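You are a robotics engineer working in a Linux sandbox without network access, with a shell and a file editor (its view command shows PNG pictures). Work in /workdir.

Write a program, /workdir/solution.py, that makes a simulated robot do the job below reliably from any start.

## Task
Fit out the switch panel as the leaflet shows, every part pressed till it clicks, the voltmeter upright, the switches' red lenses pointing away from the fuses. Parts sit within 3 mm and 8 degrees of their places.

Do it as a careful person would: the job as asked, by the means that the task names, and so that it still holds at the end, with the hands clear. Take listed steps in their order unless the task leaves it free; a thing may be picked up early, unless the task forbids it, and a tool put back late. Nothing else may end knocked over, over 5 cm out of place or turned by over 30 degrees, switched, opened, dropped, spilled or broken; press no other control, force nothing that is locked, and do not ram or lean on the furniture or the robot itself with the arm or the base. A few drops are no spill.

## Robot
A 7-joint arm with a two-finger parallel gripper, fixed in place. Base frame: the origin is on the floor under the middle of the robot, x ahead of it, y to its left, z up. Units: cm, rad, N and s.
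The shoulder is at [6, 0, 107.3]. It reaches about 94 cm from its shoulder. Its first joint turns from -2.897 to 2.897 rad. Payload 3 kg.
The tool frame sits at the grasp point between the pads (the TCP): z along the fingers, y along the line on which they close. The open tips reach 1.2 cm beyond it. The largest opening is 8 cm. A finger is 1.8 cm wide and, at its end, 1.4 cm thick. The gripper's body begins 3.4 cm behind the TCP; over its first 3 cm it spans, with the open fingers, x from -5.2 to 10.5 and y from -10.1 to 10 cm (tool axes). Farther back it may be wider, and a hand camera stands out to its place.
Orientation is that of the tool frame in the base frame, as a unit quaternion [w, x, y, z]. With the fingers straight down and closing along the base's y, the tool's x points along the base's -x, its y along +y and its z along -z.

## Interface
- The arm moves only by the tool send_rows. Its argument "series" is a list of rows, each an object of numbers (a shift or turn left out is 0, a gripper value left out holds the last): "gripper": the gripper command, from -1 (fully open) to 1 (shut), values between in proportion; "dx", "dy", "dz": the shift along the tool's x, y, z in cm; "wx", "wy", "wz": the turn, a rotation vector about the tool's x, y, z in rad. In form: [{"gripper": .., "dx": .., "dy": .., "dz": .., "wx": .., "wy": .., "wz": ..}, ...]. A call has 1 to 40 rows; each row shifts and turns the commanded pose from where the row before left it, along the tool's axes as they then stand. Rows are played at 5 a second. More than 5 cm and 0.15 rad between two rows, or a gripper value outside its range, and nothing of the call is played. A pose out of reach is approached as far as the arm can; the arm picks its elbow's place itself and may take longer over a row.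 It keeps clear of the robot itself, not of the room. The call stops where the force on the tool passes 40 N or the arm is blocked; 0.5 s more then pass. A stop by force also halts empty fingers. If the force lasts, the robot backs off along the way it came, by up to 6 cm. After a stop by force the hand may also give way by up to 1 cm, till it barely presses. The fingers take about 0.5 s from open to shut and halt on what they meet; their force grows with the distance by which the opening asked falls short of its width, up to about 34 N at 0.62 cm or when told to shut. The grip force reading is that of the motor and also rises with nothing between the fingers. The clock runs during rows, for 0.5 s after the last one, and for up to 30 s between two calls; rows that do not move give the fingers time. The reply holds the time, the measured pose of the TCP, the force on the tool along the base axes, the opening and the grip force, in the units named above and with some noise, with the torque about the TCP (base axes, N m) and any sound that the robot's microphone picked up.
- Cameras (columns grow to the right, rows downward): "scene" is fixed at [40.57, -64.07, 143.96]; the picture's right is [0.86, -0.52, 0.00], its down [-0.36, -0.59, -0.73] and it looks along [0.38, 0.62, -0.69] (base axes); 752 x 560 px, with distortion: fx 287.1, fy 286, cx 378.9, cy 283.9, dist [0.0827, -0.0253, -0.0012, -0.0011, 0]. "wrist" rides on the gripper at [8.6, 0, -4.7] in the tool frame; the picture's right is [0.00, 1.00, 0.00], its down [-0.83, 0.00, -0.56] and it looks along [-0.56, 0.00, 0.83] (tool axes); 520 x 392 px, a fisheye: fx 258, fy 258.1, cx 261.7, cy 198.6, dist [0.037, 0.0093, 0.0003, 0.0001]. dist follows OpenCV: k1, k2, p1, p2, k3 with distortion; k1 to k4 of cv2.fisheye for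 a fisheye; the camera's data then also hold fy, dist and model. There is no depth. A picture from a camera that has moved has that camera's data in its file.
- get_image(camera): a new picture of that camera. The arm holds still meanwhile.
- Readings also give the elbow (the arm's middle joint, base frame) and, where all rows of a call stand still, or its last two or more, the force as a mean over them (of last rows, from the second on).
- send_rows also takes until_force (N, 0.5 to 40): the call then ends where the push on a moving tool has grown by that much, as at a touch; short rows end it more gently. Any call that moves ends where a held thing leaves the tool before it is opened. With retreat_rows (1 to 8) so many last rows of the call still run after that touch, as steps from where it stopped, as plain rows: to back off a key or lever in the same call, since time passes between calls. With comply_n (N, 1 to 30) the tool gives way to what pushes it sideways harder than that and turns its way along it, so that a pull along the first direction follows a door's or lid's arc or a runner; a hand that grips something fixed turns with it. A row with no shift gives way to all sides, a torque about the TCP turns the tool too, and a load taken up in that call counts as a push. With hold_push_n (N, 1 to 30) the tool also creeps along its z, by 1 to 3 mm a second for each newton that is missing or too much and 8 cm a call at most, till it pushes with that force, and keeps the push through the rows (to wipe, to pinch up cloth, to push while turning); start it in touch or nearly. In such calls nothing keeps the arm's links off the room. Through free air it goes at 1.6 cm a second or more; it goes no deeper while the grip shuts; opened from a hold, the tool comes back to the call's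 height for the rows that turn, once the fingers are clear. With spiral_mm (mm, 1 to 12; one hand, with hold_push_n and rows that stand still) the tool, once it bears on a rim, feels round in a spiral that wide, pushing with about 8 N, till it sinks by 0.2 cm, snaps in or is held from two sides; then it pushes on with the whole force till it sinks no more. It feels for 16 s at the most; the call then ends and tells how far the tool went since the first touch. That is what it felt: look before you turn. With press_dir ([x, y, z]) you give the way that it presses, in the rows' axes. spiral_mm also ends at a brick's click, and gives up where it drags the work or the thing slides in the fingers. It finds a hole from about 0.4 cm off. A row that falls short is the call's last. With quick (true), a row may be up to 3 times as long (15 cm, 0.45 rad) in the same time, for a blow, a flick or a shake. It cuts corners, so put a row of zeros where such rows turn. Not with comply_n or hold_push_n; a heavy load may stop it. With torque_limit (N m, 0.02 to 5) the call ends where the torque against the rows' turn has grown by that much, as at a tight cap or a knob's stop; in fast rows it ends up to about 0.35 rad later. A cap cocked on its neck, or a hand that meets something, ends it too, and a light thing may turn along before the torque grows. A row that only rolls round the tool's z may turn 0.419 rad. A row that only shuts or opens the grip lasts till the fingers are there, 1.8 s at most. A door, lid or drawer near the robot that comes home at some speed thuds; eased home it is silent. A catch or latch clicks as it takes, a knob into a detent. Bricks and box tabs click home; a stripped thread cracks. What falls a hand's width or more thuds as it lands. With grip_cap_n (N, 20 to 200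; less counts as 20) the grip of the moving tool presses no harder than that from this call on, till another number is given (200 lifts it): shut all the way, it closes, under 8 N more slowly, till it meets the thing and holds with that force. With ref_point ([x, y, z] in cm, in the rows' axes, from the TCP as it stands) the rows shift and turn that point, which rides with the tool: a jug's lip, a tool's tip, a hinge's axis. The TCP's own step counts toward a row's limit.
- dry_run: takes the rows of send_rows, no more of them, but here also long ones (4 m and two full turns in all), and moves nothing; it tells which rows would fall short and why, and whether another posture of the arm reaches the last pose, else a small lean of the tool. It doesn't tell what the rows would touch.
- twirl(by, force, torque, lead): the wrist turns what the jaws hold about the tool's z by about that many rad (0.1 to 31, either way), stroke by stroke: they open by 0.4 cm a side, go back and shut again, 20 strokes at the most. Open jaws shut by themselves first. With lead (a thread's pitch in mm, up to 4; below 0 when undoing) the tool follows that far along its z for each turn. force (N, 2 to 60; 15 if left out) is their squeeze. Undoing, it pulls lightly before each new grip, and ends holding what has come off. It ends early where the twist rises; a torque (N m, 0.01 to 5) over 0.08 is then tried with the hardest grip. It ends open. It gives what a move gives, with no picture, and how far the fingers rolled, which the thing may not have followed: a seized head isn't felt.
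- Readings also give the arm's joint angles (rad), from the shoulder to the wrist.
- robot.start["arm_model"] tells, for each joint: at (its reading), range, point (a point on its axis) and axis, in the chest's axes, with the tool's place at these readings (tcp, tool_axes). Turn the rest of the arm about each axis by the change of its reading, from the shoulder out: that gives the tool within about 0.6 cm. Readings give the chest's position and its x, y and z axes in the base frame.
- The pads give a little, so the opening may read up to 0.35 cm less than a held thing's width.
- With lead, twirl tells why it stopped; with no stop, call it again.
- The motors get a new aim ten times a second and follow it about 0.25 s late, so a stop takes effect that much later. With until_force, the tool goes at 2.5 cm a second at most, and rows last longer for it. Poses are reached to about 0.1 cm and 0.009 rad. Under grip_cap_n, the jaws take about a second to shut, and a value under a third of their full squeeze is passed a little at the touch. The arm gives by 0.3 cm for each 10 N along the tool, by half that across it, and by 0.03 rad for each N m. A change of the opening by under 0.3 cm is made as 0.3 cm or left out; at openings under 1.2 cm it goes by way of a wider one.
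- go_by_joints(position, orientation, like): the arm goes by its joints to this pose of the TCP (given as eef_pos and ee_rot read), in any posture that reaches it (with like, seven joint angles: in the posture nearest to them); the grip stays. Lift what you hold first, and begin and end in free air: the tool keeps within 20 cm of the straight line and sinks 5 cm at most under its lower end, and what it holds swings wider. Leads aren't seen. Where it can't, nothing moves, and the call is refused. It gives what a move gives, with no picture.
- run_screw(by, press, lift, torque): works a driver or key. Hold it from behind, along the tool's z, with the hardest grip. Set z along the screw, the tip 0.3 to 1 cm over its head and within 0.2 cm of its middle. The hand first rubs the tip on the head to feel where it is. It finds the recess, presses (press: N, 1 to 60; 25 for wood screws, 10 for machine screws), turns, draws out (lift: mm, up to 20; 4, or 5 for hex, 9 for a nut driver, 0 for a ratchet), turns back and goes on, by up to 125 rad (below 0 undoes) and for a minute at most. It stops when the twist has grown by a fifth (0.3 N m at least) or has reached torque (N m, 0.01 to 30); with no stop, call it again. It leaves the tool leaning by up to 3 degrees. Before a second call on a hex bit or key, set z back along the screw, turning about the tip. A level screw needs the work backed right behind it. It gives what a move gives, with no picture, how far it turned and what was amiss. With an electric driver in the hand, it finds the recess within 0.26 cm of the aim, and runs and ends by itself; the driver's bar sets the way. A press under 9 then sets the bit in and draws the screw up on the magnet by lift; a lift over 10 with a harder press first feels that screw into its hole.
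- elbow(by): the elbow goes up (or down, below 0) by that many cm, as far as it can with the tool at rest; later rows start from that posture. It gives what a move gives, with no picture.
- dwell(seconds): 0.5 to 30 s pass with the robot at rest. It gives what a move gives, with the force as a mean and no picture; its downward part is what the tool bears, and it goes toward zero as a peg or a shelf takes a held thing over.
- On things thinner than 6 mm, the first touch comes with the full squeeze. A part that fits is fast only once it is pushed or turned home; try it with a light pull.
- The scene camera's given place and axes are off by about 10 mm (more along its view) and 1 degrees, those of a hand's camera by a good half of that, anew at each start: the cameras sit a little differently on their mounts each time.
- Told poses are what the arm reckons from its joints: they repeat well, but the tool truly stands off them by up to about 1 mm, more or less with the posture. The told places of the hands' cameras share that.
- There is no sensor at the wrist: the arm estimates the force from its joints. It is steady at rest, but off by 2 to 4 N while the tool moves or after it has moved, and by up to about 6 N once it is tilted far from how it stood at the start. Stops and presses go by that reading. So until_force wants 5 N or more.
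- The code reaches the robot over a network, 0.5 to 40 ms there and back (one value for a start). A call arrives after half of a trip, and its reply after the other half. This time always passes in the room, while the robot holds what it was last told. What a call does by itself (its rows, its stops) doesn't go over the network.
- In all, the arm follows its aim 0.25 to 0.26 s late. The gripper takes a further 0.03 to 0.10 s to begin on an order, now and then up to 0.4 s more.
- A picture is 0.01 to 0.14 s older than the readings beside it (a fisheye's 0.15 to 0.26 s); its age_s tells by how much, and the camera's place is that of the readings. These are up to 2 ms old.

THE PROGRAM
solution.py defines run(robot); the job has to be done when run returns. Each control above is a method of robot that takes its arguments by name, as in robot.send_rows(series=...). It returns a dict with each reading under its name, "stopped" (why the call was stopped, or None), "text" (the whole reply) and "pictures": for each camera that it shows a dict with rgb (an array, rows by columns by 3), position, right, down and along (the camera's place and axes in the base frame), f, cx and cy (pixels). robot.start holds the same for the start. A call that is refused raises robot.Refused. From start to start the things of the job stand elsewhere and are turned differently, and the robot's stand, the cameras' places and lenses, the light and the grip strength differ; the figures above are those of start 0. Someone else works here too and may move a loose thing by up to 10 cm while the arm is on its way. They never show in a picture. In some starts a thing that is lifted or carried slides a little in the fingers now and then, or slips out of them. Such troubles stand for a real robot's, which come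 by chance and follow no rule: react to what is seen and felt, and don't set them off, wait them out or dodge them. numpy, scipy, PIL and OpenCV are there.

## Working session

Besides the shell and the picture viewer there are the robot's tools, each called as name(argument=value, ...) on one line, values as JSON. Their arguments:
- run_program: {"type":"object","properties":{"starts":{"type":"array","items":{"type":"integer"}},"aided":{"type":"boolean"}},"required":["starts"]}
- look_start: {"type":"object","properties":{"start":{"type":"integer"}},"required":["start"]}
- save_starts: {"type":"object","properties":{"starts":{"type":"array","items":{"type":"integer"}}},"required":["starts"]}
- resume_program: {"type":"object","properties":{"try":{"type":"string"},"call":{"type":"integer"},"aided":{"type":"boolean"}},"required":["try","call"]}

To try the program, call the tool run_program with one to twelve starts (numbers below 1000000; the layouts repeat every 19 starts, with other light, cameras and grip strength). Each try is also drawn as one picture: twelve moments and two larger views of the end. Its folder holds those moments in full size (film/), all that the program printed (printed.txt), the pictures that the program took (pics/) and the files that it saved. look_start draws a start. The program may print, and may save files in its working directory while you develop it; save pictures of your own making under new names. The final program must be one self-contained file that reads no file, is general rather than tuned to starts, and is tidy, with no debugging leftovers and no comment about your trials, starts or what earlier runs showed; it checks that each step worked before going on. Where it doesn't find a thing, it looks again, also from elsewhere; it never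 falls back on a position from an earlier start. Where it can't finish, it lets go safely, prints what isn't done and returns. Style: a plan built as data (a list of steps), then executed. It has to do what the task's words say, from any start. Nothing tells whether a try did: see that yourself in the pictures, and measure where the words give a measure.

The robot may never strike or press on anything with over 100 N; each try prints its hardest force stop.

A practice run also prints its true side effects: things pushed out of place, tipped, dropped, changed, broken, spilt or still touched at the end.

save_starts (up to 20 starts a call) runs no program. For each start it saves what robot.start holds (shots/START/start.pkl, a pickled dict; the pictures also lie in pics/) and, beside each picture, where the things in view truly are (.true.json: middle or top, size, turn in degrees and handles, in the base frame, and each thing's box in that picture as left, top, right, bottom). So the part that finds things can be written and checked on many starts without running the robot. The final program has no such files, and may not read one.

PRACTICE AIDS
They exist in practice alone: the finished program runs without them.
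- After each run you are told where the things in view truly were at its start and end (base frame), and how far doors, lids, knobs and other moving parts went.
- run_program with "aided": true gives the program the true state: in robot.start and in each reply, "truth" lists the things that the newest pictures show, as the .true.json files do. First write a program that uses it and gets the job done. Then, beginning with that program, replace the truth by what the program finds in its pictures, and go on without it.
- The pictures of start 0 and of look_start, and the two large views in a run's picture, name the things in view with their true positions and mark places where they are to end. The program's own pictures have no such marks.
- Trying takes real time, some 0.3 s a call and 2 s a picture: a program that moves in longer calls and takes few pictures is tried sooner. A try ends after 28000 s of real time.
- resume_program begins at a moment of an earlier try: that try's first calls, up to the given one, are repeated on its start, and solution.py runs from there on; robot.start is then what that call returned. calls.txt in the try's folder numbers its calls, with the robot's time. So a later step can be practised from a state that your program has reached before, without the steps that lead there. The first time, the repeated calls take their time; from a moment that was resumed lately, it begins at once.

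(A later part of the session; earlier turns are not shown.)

```bash
cd /workdir; cat src/a_geometry.py src/b_models.py
```

```text
"""Fit out the switch panel as its leaflet shows.

Lengths are in cm, angles in rad, forces in N; a pose is a 4 x 4 matrix. Once the panel is found, all
work is done in the bench frame: its origin lies on the bench top under the middle of the fascia, x runs
to the right along the panel, y away from its front edge and z up.
"""
import functools
import itertools
import math
from dataclasses import dataclass, replace

import cv2
import numpy as np
from scipy.ndimage import gaussian_filter1d
from scipy.optimize import least_squares
from scipy.spatial.transform import Rotation

DEG = math.pi / 180
X, Y, Z = np.eye(3)


# ---------------------------------------------------------------- poses

def spin(axis, angle):
    """Rotation matrices about a coordinate axis (0, 1 or 2), for one angle or an array of them."""
    angle = np.asarray(angle, float)
    i, j = (axis + 1) % 3, (axis + 2) % 3
    out = np.zeros(angle.shape + (3, 3))
    out[..., axis, axis] = 1
    out[..., i, i] = out[..., j, j] = np.cos(angle)
    out[..., j, i] = np.sin(angle)
    out[..., i, j] = -np.sin(angle)
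    return out


def pose(position=(0, 0, 0), rotation=None):
    out = np.eye(4)
    out[:3, 3] = position
    if rotation is not None:
        out[:3, :3] = rotation
    return out


def flat_pose(x, y, z=0.0, yaw=0.0):
    return pose((x, y, z), spin(2, yaw))


def small_pose(six):
    return pose(six[:3], cv2.Rodrigues(np.array(six[3:6], float))[0])


def inverse(a):
    return pose(-a[:3, :3].T @ a[:3, 3], a[:3, :3].T)


def carry(a, points):
    return np.asarray(points, float) @ a[:3, :3].T + a[:3, 3]


def shifted(a, by):
    return pose(by) @ a


def turned_about(a, point, rotation):
    return pose(point, rotation) @ pose(-np.asarray(point)) @ a


def turn_between(a, b):
    """The rotation vector from pose a to pose b, in the axes of a."""
    return Rotation.from_matrix(a[:3, :3].T @ b[:3, :3]).as_rotvec()


def norm(v):
    return np.linalg.norm(v, axis=-1)


def unit(v):
    return v / (norm(v)[..., None] + 1e-12)


def heading(v):
    return math.atan2(v[1], v[0])


def wrap(angle, period=2 * math.pi):
    return (angle + period / 2) % period - period / 2


def tool_axes(yaw, lean=0.0, roll=0.0):
    """Fingers down and closing across the heading yaw, leaning toward it; the camera trails behind."""
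    return spin(2, yaw) @ spin(0, roll) @ spin(1, math.pi - lean)


def attitude(tool):
    """The yaw, lean and roll of a tool pose."""
    yaw, roll = heading(tool[:3, 1]) - math.pi / 2, math.asin(tool[2, 1])
    ahead, _, up = tool[:3, 2] @ spin(2, yaw) @ spin(0, roll)
    return yaw, math.atan2(ahead, -up), roll


# ---------------------------------------------------------------- shapes

# How each paint looks against the bench top around it: the logarithms of its brightness and of its red and
# blue over its green, then how much each of them varies.
LOOKS = {
    "bench": (-0.05, 0.00, 0.00, 0.22, 0.035, 0.035),
    "hand": (0.00, 0.00, 0.00, 1.00, 0.200, 0.200),
    "wood": (0.25, 0.27, -0.37, 0.35, 0.080, 0.170),
    "navy": (-0.95, 0.04, 0.33, 0.35, 0.130, 0.180),
    "grey": (0.08, 0.09, 0.00, 0.28, 0.040, 0.035),
    "shaded": (-0.45, 0.06, -0.01, 0.38, 0.050, 0.070),
    "black": (-1.30, 0.15, -0.05, 0.40, 0.130, 0.150),
    "white": (0.52, 0.14, -0.05, 0.25, 0.045, 0.040),
    "yellow": (0.33, 0.32, -1.85, 0.28, 0.070, 0.450),
    "green": (-0.22, -1.22, -0.73, 0.27, 0.320, 0.160),
    "orange": (0.12, 0.59, -1.45, 0.22, 0.070, 0.350),
    "red": (-0.43, 1.45, -0.25, 0.25, 0.450, 0.200),
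    "blue": (-0.33, -0.87, 0.60, 0.22, 0.270, 0.090),
    "metal": (0.00, 0.10, -0.06, 0.30, 0.080, 0.080),
    "display": (0.33, 0.01, -0.18, 0.20, 0.040, 0.040),
    "port": (-0.45, -0.15, 0.27, 0.40, 0.220, 0.180),
    "clear": (0.05, 0.01, 0.00, 0.10, 0.030, 0.030),
}
MEAN_LOOK, LOOK_SPREAD = np.hsplit(np.float32(list(LOOKS.values())), 2)
PAINT = {name: number for number, name in enumerate(LOOKS)}


def prism(outline, low, high, paint, axis=2):
    """A convex outline drawn out along a coordinate axis: (one ring of corners, the other, paint)."""
    rings = [np.roll(np.c_[outline, np.full(len(outline), end)], axis + 1, axis=1) for end in (low, high)]
    return rings[0], rings[1], paint


def box(width, depth, low, high, paint, x=0.0, y=0.0):
    corners = np.array([(-1, -1), (1, -1), (1, 1), (-1, 1)]) * (width / 2, depth / 2) + (x, y)
    return prism(corners, low, high, paint)


def drum(diameter, low, high, paint, x=0.0, y=0.0):
    angles = np.arange(24) * math.pi / 12
    return prism(np.c_[np.cos(angles), np.sin(angles)] * diameter / 2 + (x, y), low, high, paint)


def moved(solid, by):
    return carry(by, solid[0]), carry(by, solid[1]), solid[2]


class Shape:
    """A union of painted convex prisms, with points along their edges for matching to a picture."""

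    def __init__(self, *solids, spacing=0.3):
        self.solids = solids
        self.paints = np.array([PAINT[paint] for _, _, paint in solids])
        self.corners = np.concatenate([np.r_[low, high] for low, high, _ in solids])
        self.low, self.high = self.corners.min(0), self.corners.max(0)
        self.middle = (self.low + self.high) / 2
        self.radius = norm(self.corners - self.middle).max()
        normals, offsets, points, tangents = [], [], [], []
        for low, high, _ in solids:
            along = unit(high[0] - low[0])
            faces = np.r_[unit(np.cross(np.roll(low, -1, 0) - low, along)), [along, along]]
            anchors = np.r_[low, [low[0], high[0]]]
            faces *= np.sign(((anchors - np.r_[low, high].mean(0)) * faces).sum(1))[:, None]
            normals.append(faces)
            offsets.append((faces * anchors).sum(1))
            ends = [(high, np.roll(high, -1, 0))]
            if norm(high[0] - low[0]) > 0.05:
                ends += [(low, np.roll(low, -1, 0)), (low, high)]
            for a, b in (edge for pair in ends for edge in zip(*pair)):
                count = max(1, int(norm(b - a) / spacing) - 1)
                points.append(a + np.outer(np.arange(1, count + 1) / (count + 1), b - a))
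                tangents.append(np.tile(unit(b - a), (count, 1)))
        self.first_face = np.cumsum([0] + [len(n) for n in normals[:-1]])
        self.normals, self.offsets = np.concatenate(normals), np.concatenate(offsets)
        self.points, self.tangents = np.concatenate(points), np.concatenate(tangents)

    def cast(self, eye, rays):
        """Depth and paint of what each ray meets first; the depth is infinite where it meets nothing."""
        slope = (self.normals @ rays.T).astype(np.float32)
        slope[slope == 0] = 1e-9
        depth = (self.offsets - self.normals @ eye).astype(np.float32)[:, None] / slope
        enter = np.maximum.reduceat(np.where(slope < 0, depth, -np.inf), self.first_face)
        leave = np.minimum.reduceat(np.where(slope > 0, depth, np.inf), self.first_face)
        enter[(enter > leave) | (enter < 0)] = np.inf
        return enter.min(0), self.paints[enter.argmin(0)]

    def gap(self, points):
        """How far each point lies outside the shape at least; negative inside."""
        outside = self.normals @ points.T - self.offsets[:, None]
        return np.maximum.reduceat(outside, self.first_face).min(0)


def first_hit(things, eye, rays):
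    """Depth and paint of what each ray meets first among (shape, pose) pairs, else of the bench."""
    size, rays = rays.shape[:-1], rays.reshape(-1, 3)
    depth, paint = np.full(len(rays), np.inf), np.full(len(rays), PAINT["bench"])
    for shape, at in things:
        near = np.flatnonzero(norm(np.cross(rays, carry(at, shape.middle) - eye)) < shape.radius)
        if len(near):
            hit, colour = shape.cast(carry(inverse(at), eye), rays[near] @ at[:3, :3])
            first = hit < depth[near]
            depth[near[first]], paint[near[first]] = hit[first], colour[first]
    return depth.reshape(size), paint.reshape(size)


# ---------------------------------------------------------------- the kit

BENCH_HEIGHT = 74.0
FASCIA = (21.0, 11.5)
FASCIA_TOP, BLOCK_TOP = 4.3, 5.1
BLOCK = (3.2, -3.4, 11.2, 2.2)
COLUMNS = (-0.8, 3.2, 7.2)
METER_HOLE, CHARGER_HOLE, ROCKER_ROW = (-6.4, 2.7), (-6.4, -2.5), 2.4

CRADLE = Shape(box(23.5, 14.0, 0, 4.05, "wood"), box(26.8, 15.0, 0, 0.3, "wood"),
               box(*FASCIA, 4.05, FASCIA_TOP - 0.002, "wood"))
FACE = Shape(box(FASCIA[0] + 0.08, FASCIA[1] + 0.08, FASCIA_TOP - 0.002, FASCIA_TOP - 0.001, "navy"),
             box(4.58, 2.7, FASCIA_TOP - 0.001, FASCIA_TOP, "wood", *METER_HOLE),
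             drum(2.92, FASCIA_TOP - 0.001, FASCIA_TOP, "wood", *CHARGER_HOLE),
             *(box(2.19, 3.8, FASCIA_TOP - 0.001, FASCIA_TOP, "wood", x, ROCKER_ROW) for x in COLUMNS),
             box(*BLOCK[2:], FASCIA_TOP, BLOCK_TOP, "grey", *BLOCK[:2]), spacing=0.45)
LEAFLET = Shape(prism([(0, 0), (15, 26.5), (19.5, 0)], -21, 21, "white", axis=0), spacing=2.0)
RACK = Shape(box(14.0, 3.1, 0, 1.2, "wood", -8.6, -13.5))

# Space that the hand keeps out of: the neighbouring work places, the extraction pipe and the wall.
KEEP_OUT = (box(16, 4.8, 0, 3.2, "hand", -41, -11), box(2.4, 6.6, 0, 10.2, "hand", -35.5, -13.3),
            drum(3.8, 0, 5.3, "hand", -42), box(16, 18, 0, 6, "hand", -54, 2),
            prism([(12, 0), (27, 26.5), (32, 0)], -82, -39, "hand", axis=0),
            box(6, 15, 0, 2.5, "hand", 41.5, 3), box(20, 21, 0, 10.5, "hand", 53, 3), box(20, 24, 0, 27, "hand", 62, 27),
            drum(13, 20, 70, "hand", 32.3, 33), box(16.5, 17, 27, 32.5, "hand", 32.3, 33), box(9, 6, 28, 31, "hand", 32.3, 23),
            box(80, 2, 0, 40, "hand", 0, 41))


@dataclass(eq=False)
class Grip:
    """Two opposite faces of a part that the pads can take."""
    across: np.ndarray
    width: float
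    centre: np.ndarray      # where the tool's centre is best put
    flaw: float = 0.0
    rough: bool = False     # the part may turn as the fingers close


def round_grips(width, height, flaw=0.0):
    return [Grip(spin(2, angle * DEG) @ X, width, height * Z, flaw) for angle in range(0, 180, 15)]


@dataclass(eq=False)
class Part:
    """A part of the kit. Its frame has the origin under its middle, and z up when it is fitted."""
    name: str
    shape: Shape
    paint: str              # what tells it from the other parts
    seat: np.ndarray        # its pose in the panel
    entry: float            # how far above its seat it meets the rim that guides it
    grips: list
    press: tuple            # to press it home: the fingers' opening, the hand's heading, the fingertips' height
    rests: tuple            # the ways it can lie, as (axis, degrees) from upright; the usual ones first
    usual: int = 1
    symmetry: int = 1       # how many turns about z look and fit alike
    slant: float = 0.0      # how far the hand may lean while it fits the part
    short: float = 0.0      # how far above its seat the hand has to let go of it
    pose: np.ndarray = None
    clicked: bool = False

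    def touching(self, rotation, x, y, floor=0.0):
        """Its pose when it touches a floor, turned that way and with its middle over x, y."""
        middle, lowest = rotation @ self.shape.middle, (self.shape.corners @ rotation[2]).min()
        return pose((x - middle[0], y - middle[1], floor - lowest), rotation)

    def resting(self, rest, x=0.0, y=0.0, yaw=0.0, floor=0.0):
        return self.touching(spin(2, yaw) @ spin(rest[0], rest[1] * DEG), x, y, floor)

    def alike(self, at):
        return [at @ flat_pose(0, 0, 0, 2 * math.pi * turn / self.symmetry) for turn in range(self.symmetry)]

    def lowest(self, at):
        return carry(at, self.shape.corners)[:, 2].min()

    @property
    def middle(self):
        return carry(self.pose, self.shape.middle)


UPRIGHT, UPSIDE_DOWN = (0, 0), (0, 180)


def voltmeter():
    shape = Shape(box(4.48, 2.58, 0, 2.0, "black"), box(4.88, 2.96, 2.0, 2.78, "black"),
                  box(4.0, 1.9, 2.78, 2.79, "display", y=0.21), box(0.28, 0.28, 2.78, 2.79, "red", 1.82, -1.1))
    return Part("voltmeter", shape, "display", flat_pose(*METER_HOLE, FASCIA_TOP - 2.0), entry=2.0,
                grips=[Grip(X, 4.88, 2.4 * Z), Grip(Y, 2.96, 2.4 * Z, 0.3), Grip(Z, 2.78, 1.4 * Z, 0.5)], press=(4.0, 90 * DEG, 2.78),
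                rests=(UPRIGHT, (0, 82.4), (0, -82.4), (1, 83), (1, -83), UPSIDE_DOWN))


def charger():
    shape = Shape(drum(2.86, 0, 2.45, "shaded"), drum(3.68, 2.45, 3.41, "grey"),
                  *(box(1.38, 0.62, 3.41, 3.42, "port", y=y) for y in (-0.5, 0.5)))
    return Part("charger", shape, "port", flat_pose(*CHARGER_HOLE, FASCIA_TOP - 2.5), entry=2.5,
                grips=round_grips(3.68, 2.9) + [Grip(Z, 3.41, 1.7 * Z, 0.5)], press=(1.6, 90 * DEG, 3.41),
                rests=(UPRIGHT, (0, 79.8), (1, 79.8), UPSIDE_DOWN), symmetry=2)


def rocker(colour, column):
    shape = Shape(box(2.08, 3.68, 0.04, 2.45, "black"), box(2.36, 4.34, 2.45, 3.22, colour),
                  prism([(-1.78, 3.22), (1.78, 3.22), (1.78, 3.75), (-1.78, 3.48)], -0.9, 0.9, colour, axis=0),
                  prism([(0, 3.22), (1.78, 3.22), (1.78, 3.98), (0, 3.59)], -0.9, 0.9, colour, axis=0),
                  prism([(0.95, 3.7), (1.55, 3.7), (1.55, 3.96), (0.95, 3.83)], -0.55, 0.55, "red", axis=0))
    return Part(f"{colour} switch", shape, colour, flat_pose(COLUMNS[column], ROCKER_ROW, FASCIA_TOP - 2.4), entry=2.4,
                grips=[Grip(Y, 4.34, 2.7 * Z), Grip(X, 2.36, 2.7 * Z, 1.0), Grip(Z, 3.7, 1.9 * Z, 1.0)], press=(3.8, 0, 3.22),
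                rests=((1, 85.1), (1, -85.1), UPRIGHT, (0, 80.3), (0, -80.3), (0, 171)), usual=3)


def fuse(colour, column):
    shape = Shape(box(1.8, 0.46, 0.66, 1.7, colour), box(1.88, 0.54, 1.7, 1.92, colour),
                  *(box(0.53, 0.07, 0, 0.66, "metal", x) for x in (-0.46, 0.46)), spacing=0.2)
    return Part(f"{colour} fuse", shape, colour, flat_pose(COLUMNS[column], BLOCK[1], BLOCK_TOP - 0.68), entry=0.68,
                grips=[Grip(X, 1.82, 1.85 * Z), Grip(Y, 0.5, 1.3 * Z), Grip(Z, 1.92, 0.96 * Z, 0.7, rough=True)], press=(2.2, 0, 1.0),
                rests=((0, 87.3), (1, 87.3), UPSIDE_DOWN), symmetry=2, slant=43 * DEG, short=0.4)


def dust_cap():
    shape = Shape(drum(4.42, 0, 1.1, "black"), drum(2.1, 1.1, 2.1, "black"))
    return Part("dust cap", shape, "black", flat_pose(*CHARGER_HOLE, FASCIA_TOP + 0.08), entry=0.85,
                grips=round_grips(2.1, 2.55) + round_grips(4.42, 0.55, 1.0), press=(0.0, 90 * DEG, 2.1),
                rests=(UPRIGHT, UPSIDE_DOWN, (0, 143.5)), symmetry=24)


def cover():
    return Part("fuse cover", Shape(box(11.7, 2.72, 0, 2.48, "clear")), "clear", flat_pose(*BLOCK[:2], FASCIA_TOP),
                entry=0.8, grips=[Grip(Y, 2.72, 2.3 * Z)], press=(0.0, 90 * DEG, 2.48), rests=(UPRIGHT,), symmetry=2)


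# ---------------------------------------------------------------- the hand

FINGERTIP = 1.2


@functools.cache
def finger_shape(opening):
    outlines = ([(0, 1.2), (1.4, 1.2), (1.4, -0.6), (0, -0.6)], [(0.2, -0.6), (1.4, -0.6), (3.0, -3.4), (0.2, -3.4)])
    return Shape(*(prism((np.array(outline) + (opening / 2, 0)) * (side, 1), -half, half, "hand", axis=0)
                   for outline, half in zip(outlines, (0.9, 1.05)) for side in (-1, 1)), spacing=0.6)


HAND_BODY = Shape(prism([(-3.4, -2), (-3.4, 2), (-6, 3.2), (-10, 3.2), (-10, -3.2), (-6, -3.2)], -10.2, 10.2, "hand", 1),
                  prism([(-4.5, -5.2), (-4.5, 0), (-10, 0), (-10, -5.2)], -4, 4, "hand", 1),
                  prism([(-4.5, 7), (-4.5, 8.9), (-6, 10.5), (-9, 10.5), (-12, 3), (-7, 3)], -2.2, 2.2, "hand", 1),
                  drum(10.5, -30, -10, "hand"), spacing=1.5)
```

```bash
cd /workdir; cat src/g_job.py
```

```text
# ---------------------------------------------------------------- the job

CAMERA_TILT = 55.8 * DEG
CALIBRATION_VIEWS = ((90, 45, 19), (0, 62, 20), (90, 90, 19), (180, 62, 20))
SURVEY_PLACES = ((-21, 10), (-21, -11), (0, -11), (21, -11), (21, 10), (0, 11))
ANY_LEAFLET = prism([(8.5, 0), (23.5, 26.5), (40, 0)], -40, 32, "white", axis=0)
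POKES = ((0, 0), (0.15, 0), (-0.15, 0), (0, 0.33), (0, -0.33), (0.3, 0), (-0.3, 0), (0.15, -0.33), (-0.15, -0.33),
         (0.15, 0.33), (-0.15, 0.33))
ATTEMPTS = 6


def over_panel(place):
    return abs(place[0]) < FASCIA[0] / 2 + 1.5 and abs(place[1]) < FASCIA[1] / 2 + 1.5


class Job:
    """What the robot knows of the bench, and the steps of the work."""

    def __init__(self, robot, parts):
        self.arm, self.parts = Arm(robot), parts
        self.mount = inverse(self.arm.measured) @ View(robot.start["pictures"]["wrist"]).told
        self.offset, self.leaflet = np.eye(4), None
        self.held = None

    # what is known

    def things(self, without=None):
        known = [(part.shape, part.pose) for part in self.parts if part.pose is not None and part is not without]
        return PANEL + known + ([] if self.leaflet is None else [(LEAFLET, self.leaflet)])

    def room(self, without=None):
        solids = [moved(solid, at) for shape, at in self.things(without) if shape is not FACE for solid in shape.solids]
        return Room([*solids, FACE.solids[-1], *KEEP_OUT] + [ANY_LEAFLET] * (self.leaflet is None))

    # looking

    def picture(self):
        view = self.arm.picture("wrist")
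        view.pose = inverse(self.arm.frame) @ view.told @ self.offset
        view.hand = [(finger_shape(round(self.arm.opening, 1)), self.arm.tool)]
        return view

    def look_at(self, target, distance, yaw, elevation, part=None):
        """A picture of a place from about this heading and elevation, with a free line of sight to the part."""
        room, others = self.room(), self.things(part)
        marks = carry(part.pose, part.shape.corners * 0.8 + part.shape.middle * 0.2) if part else np.array([target]) + 5 * Z
        options = []
        for turn, slope, back in itertools.product(np.arange(-180, 180, 20) * DEG, np.arange(45, 96, 10) * DEG, (0, 5, 10)):
            axes = tool_axes(yaw + turn, CAMERA_TILT - slope)
            tool = pose(target - axes @ (self.mount[:3, 3] + (distance + back) * self.mount[:3, 2]), axes)
            eye = carry(tool, self.mount[:3, 3])
            hidden = (first_hit(others, eye, unit(marks - eye))[0] < norm(marks - eye) - 0.2).mean()
            options.append((abs(turn) + 1.5 * abs(slope - elevation) + back / 6 + 8 * hidden, tool))
        for _, tool in sorted(options, key=lambda option: option[0]):
            if (headroom(tool) > 4.5 and room.clearance(tool, WIDE_OPEN) > 1.2 and self.arm.spare(tool, room) > 0.15
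                    and self.arm.travel(tool, room)):
                self.arm.set_fingers(WIDE_OPEN)
                return self.picture()
        raise Setback("there is no free place to look from")

    def look_over(self, x, y, yaw=90 * DEG):
        return self.look_at(np.array([x, y, 0.0]), 28, yaw, 75 * DEG)

    def search_in(self, views, part, rests, floors=(0.0,)):
        """Set the part's pose from the best sighting in these pictures; False where they don't show it."""
        room, found = self.room(part), []

        def allowed(place):
            return abs(place[0]) < 44 and -22 < place[1] < 38 and room.shape.gap(place[None])[0] > -0.1

        for floor in floors:
            found += search(views, part, self.things(part), lambda place: allowed(place) and (floor == 0 or over_panel(place)),
                            rests, floor)
        if found:
            part.pose = max(found, key=lambda seen: seen.merit).pose
        return bool(found)

    def spot(self, view, part):
        """The part as the picture shows it near its known place."""
        usual = part.rests[:part.usual]
        upward = [part.resting(rest)[2, :3] @ part.pose[2, :3] for rest in usual]
        return match(view, part, part.middle, 1.5, usual if max(upward) > 0.98 else part.rests, self.things(part),
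                     max(part.lowest(part.pose), 0), [part.pose])

    def examine(self, part, view):
        """Update the part's pose from the picture, or from more of them where it is unclear; False where it is gone."""
        sightings, yaw = [self.spot(view, part)], attitude(self.arm.tool)[0]
        for turn in (0, 70 * DEG):
            if not sightings[-1].sharp and (sightings[-1].credible or sightings[-1].exposed < 0.75 or not turn):
                sightings.append(self.spot(self.look_at(part.middle, 16, yaw + turn, 75 * DEG, part), part))
        seen = max(sightings, key=lambda seen: (seen.credible, seen.merit))
        if seen.credible:
            nearest = min(part.alike(seen.pose), key=lambda at: norm(turn_between(at, part.pose)))
            part.pose = nearest if norm(turn_between(nearest, part.pose)) < 0.5 else seen.pose
        return seen.credible

    def find(self, part, near=None):
        """Look for a part that isn't where it was thought to be: first near a place, then all over the bench."""
        places = [] if near is None else [(*near[:2], yaw) for yaw in (90, 30)]
        places += [(x, y, yaw) for yaw in (90, 140, 40) for x, y in ((0, 0), *SURVEY_PLACES)]
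        for x, y, yaw in places:
            part.pose = None
            if self.search_in([self.look_over(x, y, yaw * DEG)], part, part.rests, (0.0, FASCIA_TOP)):
                view = self.look_at(part.middle, 16, yaw * DEG, 70 * DEG, part)
                seen = match(view, part, part.middle, 2.0, part.rests, self.things(part), max(part.lowest(part.pose), 0))
                if seen.credible:
                    part.pose = seen.pose
                    return
        part.pose = None
        raise Setback(f"the {part.name} is nowhere to be seen")

    # the steps

    def locate_panel(self):
        arm = self.arm
        arm.frame = np.eye(4)
        for swing in (0, 0.4, -0.8):
            arm.follow([pose(rotation=spin(2, swing)) @ arm.tool])
            score, frame = find_panel(arm.picture("scene"), (-30, -95), (100, 95), BENCH_HEIGHT, 0.7, np.arange(0, 360, 6) * DEG)
            if score > 0.38:
                break
        else:
            raise Setback("the panel is nowhere to be seen")
        arm.frame = frame
        score, frame = find_panel(self.look_at(FASCIA_TOP * Z, 28, 90 * DEG, 75 * DEG), (-22, -20), (22, 20), 0, 0.25,
                                  np.arange(-12, 13, 2) * DEG)
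        if score < 0.45:
            raise Setback("the hand's camera doesn't show the panel")
        arm.frame = arm.frame @ frame

    def survey(self):
        views = [self.look_at(FASCIA_TOP * Z, distance, yaw * DEG, slope * DEG) for yaw, slope, distance in CALIBRATION_VIEWS]
        overviews = [self.look_over(x, y) for x, y in SURVEY_PLACES]
        frame, offset, share = calibrate(views, overviews, self.arm.frame)
        trace("frame", frame[:3, 3], share)
        if share < 0.45:
            raise Setback("the pictures of the panel don't agree")
        self.arm.frame, self.offset = frame, offset
        self.leaflet = find_leaflet(overviews)
        for part in sorted(self.parts, key=lambda part: part.paint == "clear"):
            self.search_in(overviews, part, part.rests[:part.usual])
        for part in self.parts:
            if part.pose is None:
                self.find(part)

    def fit(self, part):
        """Move the part on till it stands in its seat, and press it home."""
        for _ in range(8):
            if part.pose is part.seat:
                return self.press_home(part)
            if part.pose is None:
                self.find(part, self.arm.tool[:3, 3])
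            move = self.approach(part)
            if move.grip is None:
                self.slide(part, move)
            else:
                self.pick(part, move)
                self.bring(part, move)
                (self.insert if move.final else self.put_down)(part, move)
            if not move.sure:
                self.find(part, self.arm.tool[:3, 3])
        raise Setback(f"the {part.name} doesn't get any nearer to its seat")

    def inspect(self):
        """Draw the hand back and see that the parts show in their seats."""
        view = self.look_at(FASCIA_TOP * Z, 24, 90 * DEG, 75 * DEG)
        for part in self.parts:
            trace("inspect", part, refine(view, part, part.seat, self.things(part)))

    # moving a part

    def approach(self, part):
        """Plan the next move and hover over the part, till a last look finds it where the plan has it."""
        arm, stumped = self.arm, False
        for _ in range(10):
            planner = Planner(arm, self.room(part), part)
            move = planner.next_move()
            if move is None:
                if stumped:
                    break
                stumped = True
                self.find(part, part.middle)
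                continue
            grasp = part.pose @ move.hold
            hover = planner.hover(grasp)
            if not arm.travel(hover, self.room()):
                arm.out_of_reach.append(grasp)
                continue
            arm.set_fingers(WIDE_OPEN)
            if not self.examine(part, self.picture()):
                self.find(part, part.middle)
                continue
            now = part.pose @ move.hold
            if (norm(turn_between(grasp, now)) < 0.2 and norm((now - grasp)[:3, 3]) < 1 and planner.ease(now, move.opening) > 0
                    and arm.travel(shifted(now, (hover - grasp)[:3, 3]), self.room(), within=1.0)):
                arm.set_fingers(move.opening)
                if not arm.reaches([now]):
                    arm.out_of_reach.append(now)
                elif move.grip is None or arm.route(move.goal @ move.hold, planner.room, (part.shape, inverse(move.hold))):
                    return move
        raise Setback(f"there is no way to take the {part.name}")

    def slide(self, part, move):
        arm, start = self.arm, part.pose @ move.hold
        if arm.descend(shifted(start, 1.5 * Z), 0.2) and arm.lower(start[2, 3] - 0.5) and arm.tool[2, 3] < start[2, 3] + 0.6:
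            arm.push(6)
            arm.shift((move.goal - part.pose)[:3, 3], pace=0.5)
        arm.shift(4.5 * Z, pace=1.5)

    def pick(self, part, move):
        """Take the part; where the fingertips have to skim the floor, they first feel for its true height."""
        arm, grasp, bias = self.arm, part.pose @ move.hold, 0.0
        above = shifted(grasp, (carry(part.pose, part.shape.corners)[:, 2].max() + 0.4 - headroom(grasp)) * Z)
        skim = carry(grasp, finger_shape(0).corners)[:, 2].min() - part.lowest(part.pose)
        if not arm.descend(above, 0.12) or skim > 0.2 and not arm.descend(grasp, 0.12):
            raise Setback(f"the fingers met something over the {part.name}")
        if skim <= 0.2:
            if arm.lower(grasp[2, 3] - skim - 0.6, pace=0.2):
                bias = arm.tool[2, 3] - grasp[2, 3] + skim
            trace("skim", skim, bias)
            if bias > 0.38:
                raise Setback(f"the fingers met something beside the {part.name}")
            arm.settle(shifted(grasp, bias * Z), 0.08)
        arm.set_fingers(0)
        width = arm.opening
        if not max(0.25, move.grip.width - (2 if move.grip.rough else 0.35)) < width < move.grip.width + 0.35:
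            arm.set_fingers(move.opening)
            raise Setback(f"the fingers closed to {width:.1f} cm on the {part.name}")
        move.hold = inverse(part.pose) @ shifted(arm.tool, -bias * Z)
        move.hold[:3, 3] -= move.grip.across * (move.grip.across @ (move.hold[:3, 3] - move.grip.centre))
        self.held = part, move

    def bring(self, part, move):
        """Carry the part to over its goal."""
        hover = shifted(move.goal @ move.hold, (max(part.entry, 2.1) + 1.2 if move.final else 1.8) * Z)
        if self.arm.opening > 0.25 and not self.arm.travel(hover, self.room(part), (part.shape, inverse(move.hold))):
            raise Setback(f"there is no way to carry the {part.name}")
        if self.arm.opening < 0.25:
            raise Setback(f"the {part.name} slipped out")

    def check_hold(self, part, move):
        """Correct the hold where a picture shows that the part sits otherwise between the pads."""
        view, tool = self.picture(), self.arm.tool
        hold, share = find_hold(view, part, tool, move.hold, self.things(part))
        trace("hold", part, tool @ inverse(move.hold), tool @ inverse(hold), share, np.r_[(hold - move.hold)[:3, 3], turn_between(move.hold, hold)[1] / DEG])
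        if part.paint != "clear" and share > 0.6 and (norm((hold - move.hold)[:3, 3]) > 0.25 or norm(turn_between(hold, move.hold)) > 5 * DEG):
            move.hold = hold

    def put_down(self, part, move):
        if self.arm.lower(0 if move.goal is None else (move.goal @ move.hold)[2, 3] - 0.5):
            self.arm.shift(0.15 * Z)
        self.release(move)
        part.pose = move.goal

    def release(self, move):
        self.arm.ease_off()
        self.arm.set_fingers(max(self.arm.opening, move.grip.width) + PLAY)
        self.held = None
        self.arm.shift(4.5 * Z, pace=1.5)

    def insert(self, part, move):
        """Feel the held part into its seat and push it in as far as the fingers allow."""
        clicks = self.arm.clicks
        if not (self.poke_in if part.short else self.spiral_in)(part, move):
            raise Setback(f"the {part.name} doesn't enter its seat")
        self.release(move)
        part.pose, part.clicked = part.seat, self.arm.clicks > clicks

    def spiral_in(self, part, move):
        """Find the opening with a spiral and push the part home; False where it stays on the rim."""
        arm, clicks = self.arm, self.arm.clicks
        for ahead in (0, 0.5, -0.5):
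            self.check_hold(part, move)
            seated = move.goal @ move.hold
            if not arm.descend(shifted(seated, ahead * np.cross(seated[:3, 1], Z) + (part.entry + 0.5) * Z), 0.12):
                break
            arm.feel_in(10)
            trace("felt", ahead, arm.tool[2, 3] - seated[2, 3], (arm.tool - seated)[:2, 3], arm.clicks - clicks)
            if arm.clicks == clicks and arm.tool[2, 3] < seated[2, 3] + part.entry - 0.3:
                arm.push(30)
            trace("pushed", arm.tool[2, 3] - seated[2, 3], arm.clicks - clicks)
            if arm.clicks > clicks or arm.tool[2, 3] < seated[2, 3] + 0.5:
                return True
            arm.shift((seated[2, 3] + part.entry + 1.5 - arm.tool[2, 3]) * Z, pace=0.5)
        return False

    def poke_in(self, part, move):
        """Find the slot with straight pushes, as rubbing would swing the part between the pads; False where none sinks in."""
        arm, clicks = self.arm, self.arm.clicks
        self.check_hold(part, move)
        on_rim = move.goal @ flat_pose(0, 0, part.entry - part.short) @ move.hold
        for aside, ahead in POKES:
            above = shifted(on_rim, aside * on_rim[:3, 1] + ahead * np.cross(on_rim[:3, 1], Z) + 0.6 * Z)
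            if not arm.descend(above, 0.06) or not arm.lower(on_rim[2, 3] - 0.8, pace=0.12):
                break
            touch = arm.tool[:3, 3]
            arm.push(13)
            trace("poke", aside, ahead, touch - on_rim[:3, 3], arm.tool[:3, 3] - touch, arm.force)
            if norm((arm.tool[:3, 3] - touch)[:2]) > 0.25:
                break
            if arm.clicks > clicks or arm.tool[2, 3] < touch[2] - 0.11:
                arm.push(17 * (arm.clicks == clicks))
                trace("poked", arm.tool[:3, 3] - touch, arm.force)
                return True
            arm.shift((above[2, 3] - arm.tool[2, 3] + 0.2) * Z, pace=0.3)
        arm.shift(1.5 * Z, pace=0.3)
        return False

    def press_home(self, part):
        """Press a part that stands in its seat till it clicks: with the fingertips, or in the grip if it would topple."""
        if part.clicked:
            return
        arm, room, clicks = self.arm, self.room(part), self.arm.clicks
        opening, yaw, height = part.press
        tools = [part.seat @ pose((height + FINGERTIP) * Z, tool_axes(yaw + turn)) for turn in (0, math.pi)]
        tools.sort(key=lambda tool: 0.05 * norm(turn_between(arm.tool, tool)) - min(arm.spare(tool, room), 0.3))
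        tool = next((tool for tool in tools if arm.travel(shifted(tool, (part.entry + 2) * Z), self.room(), within=0.12)), None)
        if tool is None:
            raise Setback(f"there is no way to press the {part.name}")
        arm.set_fingers(opening)
        standing = arm.lower(tool[2, 3] + (part.short or -0.5), pace=0.25)
        if part.short:
            arm.set_fingers(0)
            standing = not standing and 0.25 < arm.opening < 0.8
        trace("touch", standing, (arm.tool - tool)[:3, 3], arm.opening)
        if standing:
            arm.push(33)
        trace("pressed", (arm.tool - tool)[:3, 3], arm.clicks - clicks)
        arm.ease_off()
        arm.set_fingers(opening)
        arm.shift(4 * Z, pace=1.5)
        part.clicked = arm.clicks > clicks
        if not part.clicked:
            part.pose = part.seat if standing else None
            raise Setback(f"the {part.name} doesn't click" if standing else f"the {part.name} isn't in its seat")

    def recover(self):
        """After a setback: set down what the hand holds, where it came from if that can be, and lift the hand clear."""
        if self.held:
            part, move = self.held
            move.goal, move.final = part.pose, False
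            try:
                self.bring(part, move)
            except Setback:
                move.goal = None
            if self.arm.opening > 0.25:
                self.put_down(part, move)
            self.held, part.pose = None, move.goal
        self.arm.shift(3 * Z)


def attempt(job, step, arguments):
    """Try a step till it works; False where it never does."""
    for _ in range(ATTEMPTS):
        try:
            step(job, *arguments)
            return True
        except (Setback, job.arm.robot.Refused) as setback:
            print(f"Setback: {setback}.")
            job.recover()
    return False


def run(robot):
    parts = [charger(), voltmeter(), rocker("white", 2), rocker("green", 1), rocker("yellow", 0),
             fuse("blue", 2), fuse("red", 1), fuse("orange", 0), dust_cap(), cover()]
    plan = [("find the panel", Job.locate_panel), ("find the parts", Job.survey),
            *((f"fit the {part.name}", Job.fit, part) for part in parts), ("inspect the panel", Job.inspect)]
    job = Job(robot, parts)
    for number, (_, step, *arguments) in enumerate(plan):
        if not attempt(job, step, arguments):
            print("Not done:", ", ".join(name for name, *_ in plan[number:]))
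            return
    print("The panel is fitted out.")
```

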